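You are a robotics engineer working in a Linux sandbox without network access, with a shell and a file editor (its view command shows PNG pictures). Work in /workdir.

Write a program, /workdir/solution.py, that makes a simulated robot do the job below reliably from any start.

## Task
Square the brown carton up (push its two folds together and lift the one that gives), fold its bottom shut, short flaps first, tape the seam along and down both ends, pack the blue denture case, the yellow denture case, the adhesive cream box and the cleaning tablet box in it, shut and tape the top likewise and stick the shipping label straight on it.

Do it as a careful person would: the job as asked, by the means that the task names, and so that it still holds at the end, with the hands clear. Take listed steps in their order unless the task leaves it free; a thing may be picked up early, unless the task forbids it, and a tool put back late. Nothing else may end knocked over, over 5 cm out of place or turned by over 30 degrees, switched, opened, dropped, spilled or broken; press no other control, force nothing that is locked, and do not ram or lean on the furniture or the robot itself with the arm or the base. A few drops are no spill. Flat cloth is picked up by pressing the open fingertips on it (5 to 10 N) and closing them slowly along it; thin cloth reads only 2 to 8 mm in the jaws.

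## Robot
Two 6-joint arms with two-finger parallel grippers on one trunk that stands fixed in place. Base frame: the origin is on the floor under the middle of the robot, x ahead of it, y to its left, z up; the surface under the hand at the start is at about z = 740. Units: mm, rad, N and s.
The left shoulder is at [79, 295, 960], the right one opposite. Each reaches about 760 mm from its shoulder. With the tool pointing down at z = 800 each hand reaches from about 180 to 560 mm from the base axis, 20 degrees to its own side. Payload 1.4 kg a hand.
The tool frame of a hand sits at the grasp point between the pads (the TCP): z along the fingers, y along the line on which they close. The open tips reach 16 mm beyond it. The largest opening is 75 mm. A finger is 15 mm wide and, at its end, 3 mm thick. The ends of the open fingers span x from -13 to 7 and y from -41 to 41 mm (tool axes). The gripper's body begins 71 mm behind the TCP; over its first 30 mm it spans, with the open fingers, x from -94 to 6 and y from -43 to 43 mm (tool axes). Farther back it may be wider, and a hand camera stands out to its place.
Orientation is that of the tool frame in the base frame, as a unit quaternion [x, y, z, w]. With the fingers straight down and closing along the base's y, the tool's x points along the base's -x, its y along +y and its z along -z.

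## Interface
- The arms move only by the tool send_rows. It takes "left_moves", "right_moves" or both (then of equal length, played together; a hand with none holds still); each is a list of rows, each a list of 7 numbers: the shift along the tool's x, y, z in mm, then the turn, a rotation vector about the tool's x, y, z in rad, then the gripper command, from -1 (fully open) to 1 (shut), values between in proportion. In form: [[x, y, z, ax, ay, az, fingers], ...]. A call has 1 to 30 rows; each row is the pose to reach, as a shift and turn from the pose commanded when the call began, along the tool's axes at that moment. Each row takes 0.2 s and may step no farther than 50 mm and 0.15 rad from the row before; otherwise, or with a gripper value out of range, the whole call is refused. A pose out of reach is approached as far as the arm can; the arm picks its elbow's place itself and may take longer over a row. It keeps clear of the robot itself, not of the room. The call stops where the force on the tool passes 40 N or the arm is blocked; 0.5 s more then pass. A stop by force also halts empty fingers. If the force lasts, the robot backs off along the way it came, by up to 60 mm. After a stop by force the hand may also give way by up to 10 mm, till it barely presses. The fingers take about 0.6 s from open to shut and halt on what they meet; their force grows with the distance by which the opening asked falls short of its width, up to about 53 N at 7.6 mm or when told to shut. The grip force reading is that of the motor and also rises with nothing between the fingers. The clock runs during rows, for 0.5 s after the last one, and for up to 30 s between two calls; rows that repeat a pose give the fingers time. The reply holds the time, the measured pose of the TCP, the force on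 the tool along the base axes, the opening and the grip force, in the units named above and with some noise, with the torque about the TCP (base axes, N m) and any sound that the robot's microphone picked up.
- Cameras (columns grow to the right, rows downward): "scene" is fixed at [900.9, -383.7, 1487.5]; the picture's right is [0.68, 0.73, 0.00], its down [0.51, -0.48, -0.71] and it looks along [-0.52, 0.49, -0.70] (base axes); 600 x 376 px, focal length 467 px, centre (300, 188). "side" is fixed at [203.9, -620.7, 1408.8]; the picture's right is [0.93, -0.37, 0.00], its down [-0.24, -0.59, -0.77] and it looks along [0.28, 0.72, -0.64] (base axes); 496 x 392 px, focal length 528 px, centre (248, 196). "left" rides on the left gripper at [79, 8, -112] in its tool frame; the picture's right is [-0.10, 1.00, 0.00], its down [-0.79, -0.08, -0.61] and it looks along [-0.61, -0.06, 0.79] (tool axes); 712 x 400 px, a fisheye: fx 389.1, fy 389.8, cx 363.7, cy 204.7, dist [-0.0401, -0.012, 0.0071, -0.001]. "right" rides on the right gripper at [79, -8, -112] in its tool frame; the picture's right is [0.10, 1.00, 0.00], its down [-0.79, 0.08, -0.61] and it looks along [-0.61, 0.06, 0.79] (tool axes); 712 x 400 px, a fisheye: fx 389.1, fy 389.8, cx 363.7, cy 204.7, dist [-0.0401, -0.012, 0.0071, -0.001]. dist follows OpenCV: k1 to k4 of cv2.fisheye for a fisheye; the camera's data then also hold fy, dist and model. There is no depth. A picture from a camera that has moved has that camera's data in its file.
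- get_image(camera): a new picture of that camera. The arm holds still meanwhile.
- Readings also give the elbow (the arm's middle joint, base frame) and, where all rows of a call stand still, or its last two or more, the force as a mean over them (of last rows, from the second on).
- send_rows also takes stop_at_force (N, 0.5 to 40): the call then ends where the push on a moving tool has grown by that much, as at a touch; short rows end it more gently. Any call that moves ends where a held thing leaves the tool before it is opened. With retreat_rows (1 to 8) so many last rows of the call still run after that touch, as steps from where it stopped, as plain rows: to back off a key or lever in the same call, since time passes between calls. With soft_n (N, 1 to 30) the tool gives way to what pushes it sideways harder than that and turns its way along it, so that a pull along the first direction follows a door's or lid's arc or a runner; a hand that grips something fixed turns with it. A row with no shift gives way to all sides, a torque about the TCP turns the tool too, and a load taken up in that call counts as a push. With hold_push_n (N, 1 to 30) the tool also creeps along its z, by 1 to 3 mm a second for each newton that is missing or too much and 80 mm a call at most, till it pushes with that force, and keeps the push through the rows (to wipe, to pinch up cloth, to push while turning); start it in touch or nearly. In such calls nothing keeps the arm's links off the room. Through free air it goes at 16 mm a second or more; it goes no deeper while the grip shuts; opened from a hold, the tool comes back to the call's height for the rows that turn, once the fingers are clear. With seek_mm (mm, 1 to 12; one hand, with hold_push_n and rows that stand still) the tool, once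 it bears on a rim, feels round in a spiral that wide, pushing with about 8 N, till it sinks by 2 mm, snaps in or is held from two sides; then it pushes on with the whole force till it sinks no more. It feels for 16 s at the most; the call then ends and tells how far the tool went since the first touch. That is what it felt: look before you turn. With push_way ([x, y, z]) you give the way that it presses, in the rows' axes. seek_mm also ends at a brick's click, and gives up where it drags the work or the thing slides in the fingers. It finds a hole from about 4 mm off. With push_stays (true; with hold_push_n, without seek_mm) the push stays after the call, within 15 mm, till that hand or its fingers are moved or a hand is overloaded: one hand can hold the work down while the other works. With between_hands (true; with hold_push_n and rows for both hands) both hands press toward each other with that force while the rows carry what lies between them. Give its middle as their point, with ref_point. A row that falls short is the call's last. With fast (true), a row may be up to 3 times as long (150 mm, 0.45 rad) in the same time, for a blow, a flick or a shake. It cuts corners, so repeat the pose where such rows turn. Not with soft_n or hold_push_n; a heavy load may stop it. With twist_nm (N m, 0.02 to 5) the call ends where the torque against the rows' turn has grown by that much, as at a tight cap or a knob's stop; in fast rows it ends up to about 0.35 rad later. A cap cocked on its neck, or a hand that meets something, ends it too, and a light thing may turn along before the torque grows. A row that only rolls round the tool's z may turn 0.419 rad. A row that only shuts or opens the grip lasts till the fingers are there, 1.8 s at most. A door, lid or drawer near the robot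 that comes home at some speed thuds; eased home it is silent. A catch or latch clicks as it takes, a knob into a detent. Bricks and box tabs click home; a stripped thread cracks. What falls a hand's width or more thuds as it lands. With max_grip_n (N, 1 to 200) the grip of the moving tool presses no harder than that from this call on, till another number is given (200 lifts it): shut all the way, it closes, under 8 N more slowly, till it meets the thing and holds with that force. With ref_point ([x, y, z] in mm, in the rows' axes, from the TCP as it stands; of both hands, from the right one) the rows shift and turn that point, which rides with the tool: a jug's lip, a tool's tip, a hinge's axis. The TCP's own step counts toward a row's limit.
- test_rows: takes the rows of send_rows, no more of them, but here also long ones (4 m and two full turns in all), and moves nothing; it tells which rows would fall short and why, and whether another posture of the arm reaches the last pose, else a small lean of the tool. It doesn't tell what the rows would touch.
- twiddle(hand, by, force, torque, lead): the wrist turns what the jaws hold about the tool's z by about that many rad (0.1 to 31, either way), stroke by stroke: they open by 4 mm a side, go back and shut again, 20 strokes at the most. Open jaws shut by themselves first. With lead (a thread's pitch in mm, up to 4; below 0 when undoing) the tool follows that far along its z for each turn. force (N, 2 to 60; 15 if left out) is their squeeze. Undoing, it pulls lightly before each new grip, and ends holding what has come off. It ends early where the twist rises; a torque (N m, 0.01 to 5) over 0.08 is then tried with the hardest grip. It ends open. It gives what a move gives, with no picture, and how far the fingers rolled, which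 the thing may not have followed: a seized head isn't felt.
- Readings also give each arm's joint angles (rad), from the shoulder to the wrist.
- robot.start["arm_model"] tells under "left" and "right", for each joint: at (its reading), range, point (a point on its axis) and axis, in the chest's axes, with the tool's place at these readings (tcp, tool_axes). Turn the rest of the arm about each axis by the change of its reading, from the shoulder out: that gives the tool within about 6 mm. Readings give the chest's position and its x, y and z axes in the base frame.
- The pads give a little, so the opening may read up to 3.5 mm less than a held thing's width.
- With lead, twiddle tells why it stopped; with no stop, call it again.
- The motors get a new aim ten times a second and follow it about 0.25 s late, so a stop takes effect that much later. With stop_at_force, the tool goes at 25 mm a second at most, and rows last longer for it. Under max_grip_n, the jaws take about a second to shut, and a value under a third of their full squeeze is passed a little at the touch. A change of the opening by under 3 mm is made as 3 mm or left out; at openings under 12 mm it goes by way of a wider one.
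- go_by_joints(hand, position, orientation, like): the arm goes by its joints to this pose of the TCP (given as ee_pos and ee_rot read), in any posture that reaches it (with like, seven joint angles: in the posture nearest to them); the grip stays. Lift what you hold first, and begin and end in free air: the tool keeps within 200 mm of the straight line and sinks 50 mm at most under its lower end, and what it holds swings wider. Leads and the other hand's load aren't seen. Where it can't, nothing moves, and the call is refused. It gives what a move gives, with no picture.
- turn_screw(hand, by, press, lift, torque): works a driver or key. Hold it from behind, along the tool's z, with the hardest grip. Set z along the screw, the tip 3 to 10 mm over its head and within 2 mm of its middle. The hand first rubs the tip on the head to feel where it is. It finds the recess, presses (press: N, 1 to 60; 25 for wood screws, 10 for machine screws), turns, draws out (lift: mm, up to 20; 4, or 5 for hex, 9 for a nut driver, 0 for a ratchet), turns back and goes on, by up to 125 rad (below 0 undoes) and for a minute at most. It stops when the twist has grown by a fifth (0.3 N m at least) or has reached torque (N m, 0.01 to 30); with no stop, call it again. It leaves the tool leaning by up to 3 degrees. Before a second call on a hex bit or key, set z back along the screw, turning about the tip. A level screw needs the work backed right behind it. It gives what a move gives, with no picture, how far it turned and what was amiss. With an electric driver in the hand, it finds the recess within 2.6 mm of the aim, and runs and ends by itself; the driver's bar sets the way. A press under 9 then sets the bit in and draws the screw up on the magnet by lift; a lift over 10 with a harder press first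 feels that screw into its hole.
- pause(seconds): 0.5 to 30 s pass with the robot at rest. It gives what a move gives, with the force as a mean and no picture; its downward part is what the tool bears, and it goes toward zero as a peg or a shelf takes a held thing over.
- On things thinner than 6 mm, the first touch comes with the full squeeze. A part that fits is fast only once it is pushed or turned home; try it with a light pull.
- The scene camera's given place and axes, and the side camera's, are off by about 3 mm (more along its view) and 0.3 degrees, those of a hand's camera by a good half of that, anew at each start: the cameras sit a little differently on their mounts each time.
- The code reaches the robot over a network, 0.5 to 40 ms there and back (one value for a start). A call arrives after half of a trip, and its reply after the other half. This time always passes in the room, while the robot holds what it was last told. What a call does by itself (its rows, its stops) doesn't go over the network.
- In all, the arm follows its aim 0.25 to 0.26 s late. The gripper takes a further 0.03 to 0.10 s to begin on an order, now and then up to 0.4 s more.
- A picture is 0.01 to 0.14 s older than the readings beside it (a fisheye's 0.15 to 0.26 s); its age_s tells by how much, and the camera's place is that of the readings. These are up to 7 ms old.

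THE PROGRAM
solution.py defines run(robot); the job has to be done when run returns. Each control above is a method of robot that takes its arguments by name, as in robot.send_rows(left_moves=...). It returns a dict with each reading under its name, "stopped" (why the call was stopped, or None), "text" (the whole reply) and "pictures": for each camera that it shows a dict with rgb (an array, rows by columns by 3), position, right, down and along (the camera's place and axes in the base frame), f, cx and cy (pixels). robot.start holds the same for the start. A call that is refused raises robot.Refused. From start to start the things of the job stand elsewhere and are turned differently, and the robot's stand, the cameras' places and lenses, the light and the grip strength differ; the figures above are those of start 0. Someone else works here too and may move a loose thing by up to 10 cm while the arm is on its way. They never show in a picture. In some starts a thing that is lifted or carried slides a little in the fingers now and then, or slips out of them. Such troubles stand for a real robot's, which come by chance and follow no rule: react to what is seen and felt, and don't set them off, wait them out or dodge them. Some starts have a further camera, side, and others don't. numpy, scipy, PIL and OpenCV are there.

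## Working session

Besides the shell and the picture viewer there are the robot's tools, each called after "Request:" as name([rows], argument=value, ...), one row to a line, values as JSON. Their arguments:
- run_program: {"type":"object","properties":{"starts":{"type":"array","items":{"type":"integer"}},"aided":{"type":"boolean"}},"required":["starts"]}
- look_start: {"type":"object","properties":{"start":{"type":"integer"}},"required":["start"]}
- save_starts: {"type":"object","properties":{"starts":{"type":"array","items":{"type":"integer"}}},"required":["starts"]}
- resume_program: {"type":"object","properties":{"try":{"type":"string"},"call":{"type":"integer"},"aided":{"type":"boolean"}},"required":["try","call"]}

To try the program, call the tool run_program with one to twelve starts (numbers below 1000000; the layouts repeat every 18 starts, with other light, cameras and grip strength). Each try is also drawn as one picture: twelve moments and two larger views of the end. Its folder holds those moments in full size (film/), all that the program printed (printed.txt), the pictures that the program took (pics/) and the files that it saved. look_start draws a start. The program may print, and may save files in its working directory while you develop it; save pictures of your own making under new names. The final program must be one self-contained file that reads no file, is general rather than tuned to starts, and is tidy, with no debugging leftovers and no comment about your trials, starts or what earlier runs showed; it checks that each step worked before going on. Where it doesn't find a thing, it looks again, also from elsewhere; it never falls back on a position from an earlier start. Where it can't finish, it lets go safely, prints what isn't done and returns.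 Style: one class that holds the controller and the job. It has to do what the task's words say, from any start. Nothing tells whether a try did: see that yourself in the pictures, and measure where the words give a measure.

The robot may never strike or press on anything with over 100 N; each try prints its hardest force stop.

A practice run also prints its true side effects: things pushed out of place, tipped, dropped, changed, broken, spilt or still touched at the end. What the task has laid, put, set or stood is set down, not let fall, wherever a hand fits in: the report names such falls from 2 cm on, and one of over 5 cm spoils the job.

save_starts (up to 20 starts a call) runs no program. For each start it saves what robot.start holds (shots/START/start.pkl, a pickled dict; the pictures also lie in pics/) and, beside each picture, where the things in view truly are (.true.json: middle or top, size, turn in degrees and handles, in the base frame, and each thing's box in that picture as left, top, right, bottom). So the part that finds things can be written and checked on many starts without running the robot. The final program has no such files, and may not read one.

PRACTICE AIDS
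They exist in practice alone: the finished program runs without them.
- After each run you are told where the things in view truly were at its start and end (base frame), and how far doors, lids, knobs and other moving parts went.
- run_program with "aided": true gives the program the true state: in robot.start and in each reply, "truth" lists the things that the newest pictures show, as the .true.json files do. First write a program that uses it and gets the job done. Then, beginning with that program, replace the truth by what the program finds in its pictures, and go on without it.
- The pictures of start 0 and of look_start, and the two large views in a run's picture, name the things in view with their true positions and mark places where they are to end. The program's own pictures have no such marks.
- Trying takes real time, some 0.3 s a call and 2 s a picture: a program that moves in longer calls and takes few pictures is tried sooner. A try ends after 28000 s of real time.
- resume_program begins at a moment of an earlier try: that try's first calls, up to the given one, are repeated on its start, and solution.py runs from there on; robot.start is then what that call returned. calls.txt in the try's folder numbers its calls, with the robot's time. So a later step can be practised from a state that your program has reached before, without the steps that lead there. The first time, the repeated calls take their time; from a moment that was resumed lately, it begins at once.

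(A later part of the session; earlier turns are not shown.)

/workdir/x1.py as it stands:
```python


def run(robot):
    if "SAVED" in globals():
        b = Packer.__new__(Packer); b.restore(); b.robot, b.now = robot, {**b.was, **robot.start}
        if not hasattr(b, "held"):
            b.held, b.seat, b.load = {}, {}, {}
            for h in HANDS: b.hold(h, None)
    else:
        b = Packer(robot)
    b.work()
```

```bash
cd /workdir && cat lib.py fake.py; python3 dg.py 098 166 169 170 177 182 193 201 | cut -c150-900
```

```text
"""Loads the dev build for offline tests."""
import sys, subprocess, json
import fake
import solution as S
from solution import *
S.DBG = sys.stdout
def packer(s=5):
    return Packer(fake.Fake(s))
def views(run):
    import glob, pickle
    f, out = open(glob.glob('runs/%s/views.pkl' % run)[0], 'rb'), []
    try:
        while True:
            v = pickle.load(f); v['rgb'] = cv2.imdecode(v.pop('png'), 1); v['clear'] = cv2.imdecode(v['clear'], 0)
            v['planes'] = cv2.split(sharpened(v['rgb'])); out.append(v)
            v['T'] = {t['name'].replace('brown carton ', ''): t for t in v.pop('truth') or []}
    except EOFError:
        return out
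def draw(v, boxes=(), scale=1):
    im = cv2.resize((v['rgb'] * (0.55 + 0.45 * v['clear'][..., None]) + (1 - v['clear'][..., None]) * vec(0, 0, 50)).astype(np.uint8), None, fx=scale, fy=scale, interpolation=cv2.INTER_CUBIC)
    for box in boxes:
        C = within(box[:2], (CORNERS * box[2], EYE))[0]
        for i in range(8):
            for k in (1, 2, 4):
                if not i & k: cv2.polylines(im, [(((to_pixels(v, np.linspace(C[i], C[i | k], 9)) + .5) * scale - .5).clip(-3000, 3000) * 8).astype(np.int32)], False, (0, 255, 0), 1, cv2.LINE_AA, 3)
    return im
def states(run):
    import glob, pickle
    f, out = open(glob.glob('runs/%s*/states.pkl' % run)[0], 'rb'), {}
    try:
        while True:
            n, s = pickle.load(f); out[n] = pickle.loads(s)
    except EOFError:
        return out
def truth(s):
    import glob
    T = {}
    for f in glob.glob('shots/%d/pics/*.true.json' % s):
        t = json.load(open(f))
        for x in (t if isinstance(t, list) else t['things']): T[x['name'].replace('brown carton ', '')] = x
    return T
def flat_of(T):
    f = T['front bottom flap']; v = vec(*f['axis']) * (1, 1, 0); v = unit(v); u = np.cross(v, EZ); c = vec(*f['pivot']) + 48 * u - 70 * v; c[2] = 740
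    return c, turn(EZ, heading(u))
def layout(s):
    import pickle
    b = packer(s); T = truth(s); flat = flat_of(T); b.bench = pickle.load(open('bench.pkl', 'rb'))[s]
    for n in GOODS: b.put(n, (vec(*T[n]['centre']), turn(EZ, T[n]['yaw'])))
    L = T['shipping label']; R = turn(EZ, L['yaw']); d = R[:, 1] * np.sign(R[:, 1] @ flat[1][:, 0])
    b.put('label', (vec(*L['centre']), turn(EZ, heading(d))))
    g = T.get('red tape gun'); b.put('gun', (vec(*g['centre']), turn(EZ, g['yaw'])) if g else within(b.bench, (vec(45, 282, 29), turn(EZ, 5))))
    b.things.update({n: [within(b.bench, x)] for n, x in FURNITURE.items()})
    b.put_carton(lying(flat, 2))
    return b
def shot(s):
    import pickle
    return pickle.load(open('shots/%d/start.pkl' % s, 'rb'))
def sheet(ims, cols, path='v/a.png', scale=1):
    h, w = max(i.shape[0] for i in ims), max(i.shape[1] for i in ims); out = np.zeros((h * -(-len(ims) // cols), w * cols, 3), np.uint8)
    for k, i in enumerate(ims): out[k // cols * h:k // cols * h + i.shape[0], k % cols * w:k % cols * w + i.shape[1]] = i
    cv2.imwrite(path, cv2.resize(out[..., ::-1], None, fx=scale, fy=scale, interpolation=cv2.INTER_AREA))
def rect(view, pose, u=(-300, 700), v=(-700, 500), mm=3, z=0):
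    U, V = np.meshgrid(np.arange(u[1], u[0], -mm), np.arange(v[1], v[0], -mm), indexing='ij')
    px = to_pixels(view, within(pose, (vec(U, V, z), EYE))[0]).astype(np.float32)
    return cv2.remap(view['rgb'], px[..., 0], px[..., 1], cv2.INTER_LINEAR)
def top(boxes, spheres=(), text='', x=(100, 800), y=(-400, 700), mm=2.2):
    im = np.full((int((x[1] - x[0]) / mm), int((y[1] - y[0]) / mm), 3), 255, np.uint8)
    px = lambda p: np.int32(vec(y[1] - p[..., 1], x[1] - p[..., 0]) / mm)
    for k in range(-400, 801, 100):
        cv2.line(im, px(vec(k, -400)).tolist(), px(vec(k, 700)).tolist(), (225, 225, 225)); cv2.line(im, px(vec(0, k)).tolist(), px(vec(900, k)).tolist(), (225, 225, 225) if k else (150, 150, 150))
    col = {'blue': (0, 0, 255), 'yell': (220, 180, 0), 'clea': (160, 0, 200), 'adhe': (0, 160, 0), 'gun': (255, 0, 0), 'cart': (150, 90, 30)}
    for n, box in ([(n, x) for n, xs in boxes.items() for x in xs] if isinstance(boxes, dict) else [('', b) for b in boxes]):
        cv2.polylines(im, [cv2.convexHull(px(within(box[:2], (CORNERS * box[2], EYE))[0]))], True, col.get(n[:4], (90, 90, 90)), 1)
    for c, r in spheres:
        for p, k in zip(c.reshape(-1, 3), np.resize(r, c.size // 3)): cv2.circle(im, px(p).tolist(), int(k / mm), (0, 150, 150))
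    cv2.putText(im, str(text), (5, 22), 0, 0.7, (0, 0, 0), 2); im[:, -1] = 0; im[-1] = 0
    return im
def at(St, c):
    s = St[c]; b = Packer.__new__(Packer); vars(b).update(s); b.now = s['was']; return b
def peeked(run, c, St):
    import glob
    calls=[int(l.split()[0]) for l in open('runs/%s/calls.txt'%run) if 'get_image' in l]
    p=sorted(glob.glob('runs/%s/pics/*.png'%run),key=lambda p:int(p.split('/')[-1].split('_')[0]))[calls.index(c)-len(calls)]
    cam=p.split('_')[-1][:-4]; b=at(St,c); b.keep=lambda v:0; b.now['pictures']={cam:{**json.load(open(p[:-4]+'.json')),'rgb':cv2.imread(p)[...,::-1].copy()}}
    return b,b.view(cam)
"""An ideal robot for offline use."""
import sys, json, time, pickle, numpy as np
from scipy.spatial.transform import Rotation as Rot
class Fake:
    Refused = KeyError
    def __init__(s, start=5):
        s.start = pickle.load(open('shots/%d/start.pkl' % start, 'rb'))
        s.P = {h: (np.array(s.start[h + '_ee_pos']), Rot.from_quat(s.start[h + '_ee_rot']).as_matrix()) for h in ('left', 'right')}; s.truth = []; s.t = 0
    def reply(s):
        import solution as S
        r = dict(stopped=None, text=getattr(s, "text", ""), pictures=s.start['pictures'], truth=s.truth, time=s.t)
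        for h, (p, R) in s.P.items():
            r.update({h + "_ee_pos": list(p), h + "_ee_rot": list(Rot.from_matrix(R).as_quat()), h + "_opening": 31.0, h + "_grip_force": 0, h + "_contact_force": [0, 0, 0],
                      h + "_joint angles": np.insert(np.radians(S.solve(h, (p, R))[0]), 2, 0)})
        return r
    def send_rows(s, left_moves=None, right_moves=None, **k):
        s.t += 0.5 + 0.2 * len(left_moves or right_moves)
        for h, m in (("left", left_moves), ("right", right_moves)):
            if m:
                a = np.vstack([np.zeros(7), m]); assert len(m) <= 30 and np.linalg.norm(np.diff(a[:, :3], axis=0), axis=1).max() < 50
                assert (Rot.from_rotvec(a[1:, 3:6]) * Rot.from_rotvec(a[:-1, 3:6]).inv()).magnitude().max() < .15
                p, R = s.P[h]; s.P[h] = p + R @ m[-1][:3], R @ Rot.from_rotvec(m[-1][3:6]).as_matrix()
        return s.reply()
    def go_by_joints(s, hand, position, orientation, **k):
        s.P[hand] = np.array(position), Rot.from_quat(orientation).as_matrix(); return s.reply()
    def pause(s, seconds): s.t += seconds; return s.reply()
    def get_image(s, **k): return s.reply()
): the held thing left the tool; the comma} T569 Y599 mv599 B648 mv648 {676 stopped in row 5 (left hand): the held thing left the tool; the comman} B694 {MOVED 695 blue denture case [-44. -55. 0.] 1 [85, 339]} B736 C766 mv766 |L813 sh813 mv813 lo859 ho915 g937 t950 <2/2/8/2/3SSS> La1049 rg1149 END1178
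01]} sp494 T509 B538 mv538 B588 Y619 mv619 {MISSED 75.0} {MOVED 648 yellow denture case [-44. -24. -1.] -2 [425, 64]} Y662 mv662 Y713 C743 |L773 sh773 mv773 lo818 ho874 g896 t909 <2/3/8/2/2SSS> La1007 rg1108 END1137
right hand): the held thing left the tool; the comma} C632 |L661 sh661 mv661 lo706 ho762 g784 t798 <2/3/8/1/2SS> La895 rg996 END1025
1 sp499 Y514 B545 T576 mv576 C623 |L653 sh653 mv653 lo697 ho753 {BLOCKED 764 25.3} g774 t788 <1/3S/2/3/8/1/2SS> La915 rg1015 END1044
467 {MOVED 489 brown carton [ 28. -18. 0.] -7 [220, 302]} sp494 B509 Y539 mv539 T587 C618 |L646 sh646 mv646 lo690 ho746 g768 t781 


473 sp501 B516 mv516 Y563 Y596 T628 mv628 T678 mv678 T729 C761 mv761 C817 |L846 sh846 mv846 lo890 ho946 g968 t981 <2/2/8/2/0S> La1078 rg1177 END1206
76 sp503 B518 Y549 T578 mv578 {604 the left upper arm leant on something, up to 7 N} T629 C660 |L690 sh690 mv690 lo735 ho791 g814 t828 <2/2/8/2/1SS> La926 rg1026 END1055
```

View /workdir/runs/098_start162/film.png

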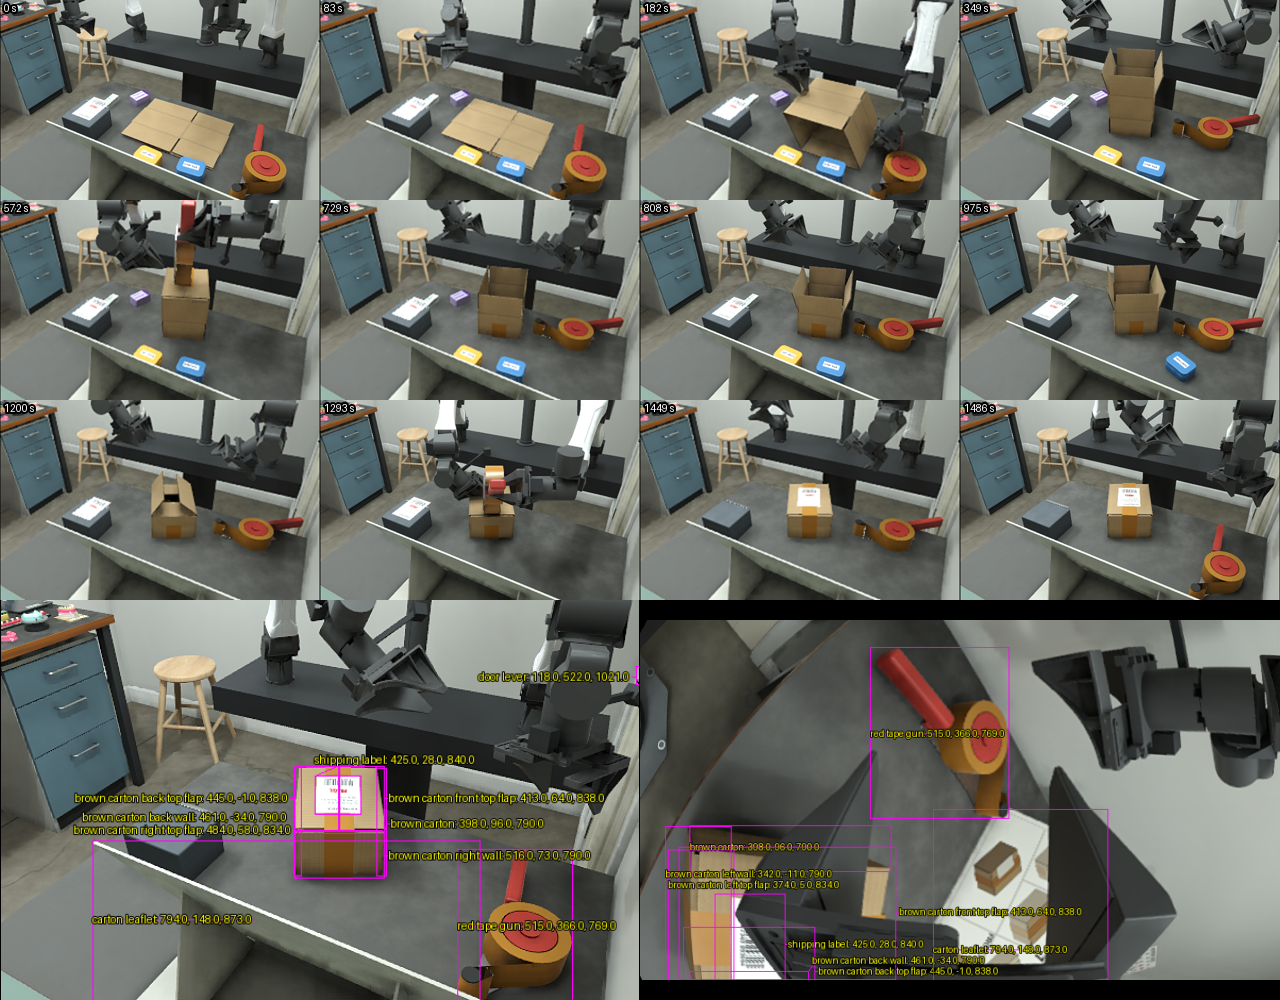

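```bash
cd /workdir && cat final.sh && cat r.sh && cat e0.py && ls f && wc f/*
```

```text
#!/bin/bash
cd /workdir; cat f/0*.py f/1*.py f/2*.py f/[3-8]*.py | grep -v '#DEV' > final.py; printf '\n\ndef run(robot):\n    Packer(robot).work()\n' >> final.py; wc final.py
python3 - <<'P'
import ast,re,collections
s=open('/workdir/final.py').read(); t=ast.parse(s)
names=collections.Counter(re.findall(r'[A-Za-z_]\w*',s))
for n in ast.walk(t):
    if isinstance(n,ast.FunctionDef) and names[n.name]<2: print('unused',n.name)
loads={n.id for n in ast.walk(t) if isinstance(n,ast.Name) and isinstance(n.ctx,ast.Load)}|{n.attr for n in ast.walk(t) if isinstance(n,ast.Attribute) and isinstance(n.ctx,ast.Load)}
for n in ast.walk(t):
    if isinstance(n,ast.FunctionDef):
        if n.name not in loads: print('never loaded',n.name)
        L={m.id for m in ast.walk(n) if isinstance(m,ast.Name) and isinstance(m.ctx,ast.Load)}
        S={m.id for m in ast.walk(n) if isinstance(m,ast.Name) and isinstance(m.ctx,ast.Store)}|{a.arg for a in n.args.args}
        if S-L-{'_','self'}: print(n.name,n.lineno,S-L-{'_','self'})
for n in t.body:
    if isinstance(n,ast.Assign):
        for m in ast.walk(n):
            if isinstance(m,ast.Name) and isinstance(m.ctx,ast.Store) and m.id not in loads: print('unused const',m.id)
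print('longest',sorted(map(len,s.split('\n')))[-10:], sum(len(l)>140 for l in s.split('\n')), sum(len(l)>120 for l in s.split('\n')))
P
#!/bin/bash
# r.sh first last [run call] : dev build of the job's steps first..last-1
cd /workdir; ./m.sh x1.py $3 $4; echo "FIRST, LAST = $1, $2" >> solution.py
import sys; sys.path.insert(0,'/workdir')
import re
def sub(f,a,b,n=1):
    p='/workdir/f/'+f+'.py'; s=open(p).read(); assert s.count(a)>=1,(f,a); assert n!=1 or s.count(a)==1,(f,a,s.count(a)); open(p,'w').write(s.replace(a,b))
def cut(f,a,b,new=''):
    p='/workdir/f/'+f+'.py'; s=open(p).read(); i=s.index(a); j=s.index(b,i) if b else len(s); open(p,'w').write(s[:i]+new+s[j:]); return s[i:j]
00_head.py
05_things.py
10_see.py
20_arm.py
30_look.py
35_find.py
40_square.py
50_close.py
55_turn.py
60_gun.py
70_pack.py
80_label.py
85_job.py
dev0.py
dev1.py
   265   1546  10572 f/00_head.py
   196   1586  10289 f/05_things.py
   122    848   6517 f/10_see.py
   293   1907  16806 f/20_arm.py
   163   1201  10211 f/30_look.py
   119    726   6339 f/35_find.py
   162   1176  10132 f/40_square.py
   225   1201  11982 f/50_close.py
    65    485   4002 f/55_turn.py
   174    949   9187 f/60_gun.py
   153   1156   9681 f/70_pack.py
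   102    520   5069 f/80_label.py
    49    232   2596 f/85_job.py
    31    253   1674 f/dev0.py
    82    615   5194 f/dev1.py
  2201  14401 120251 total
```

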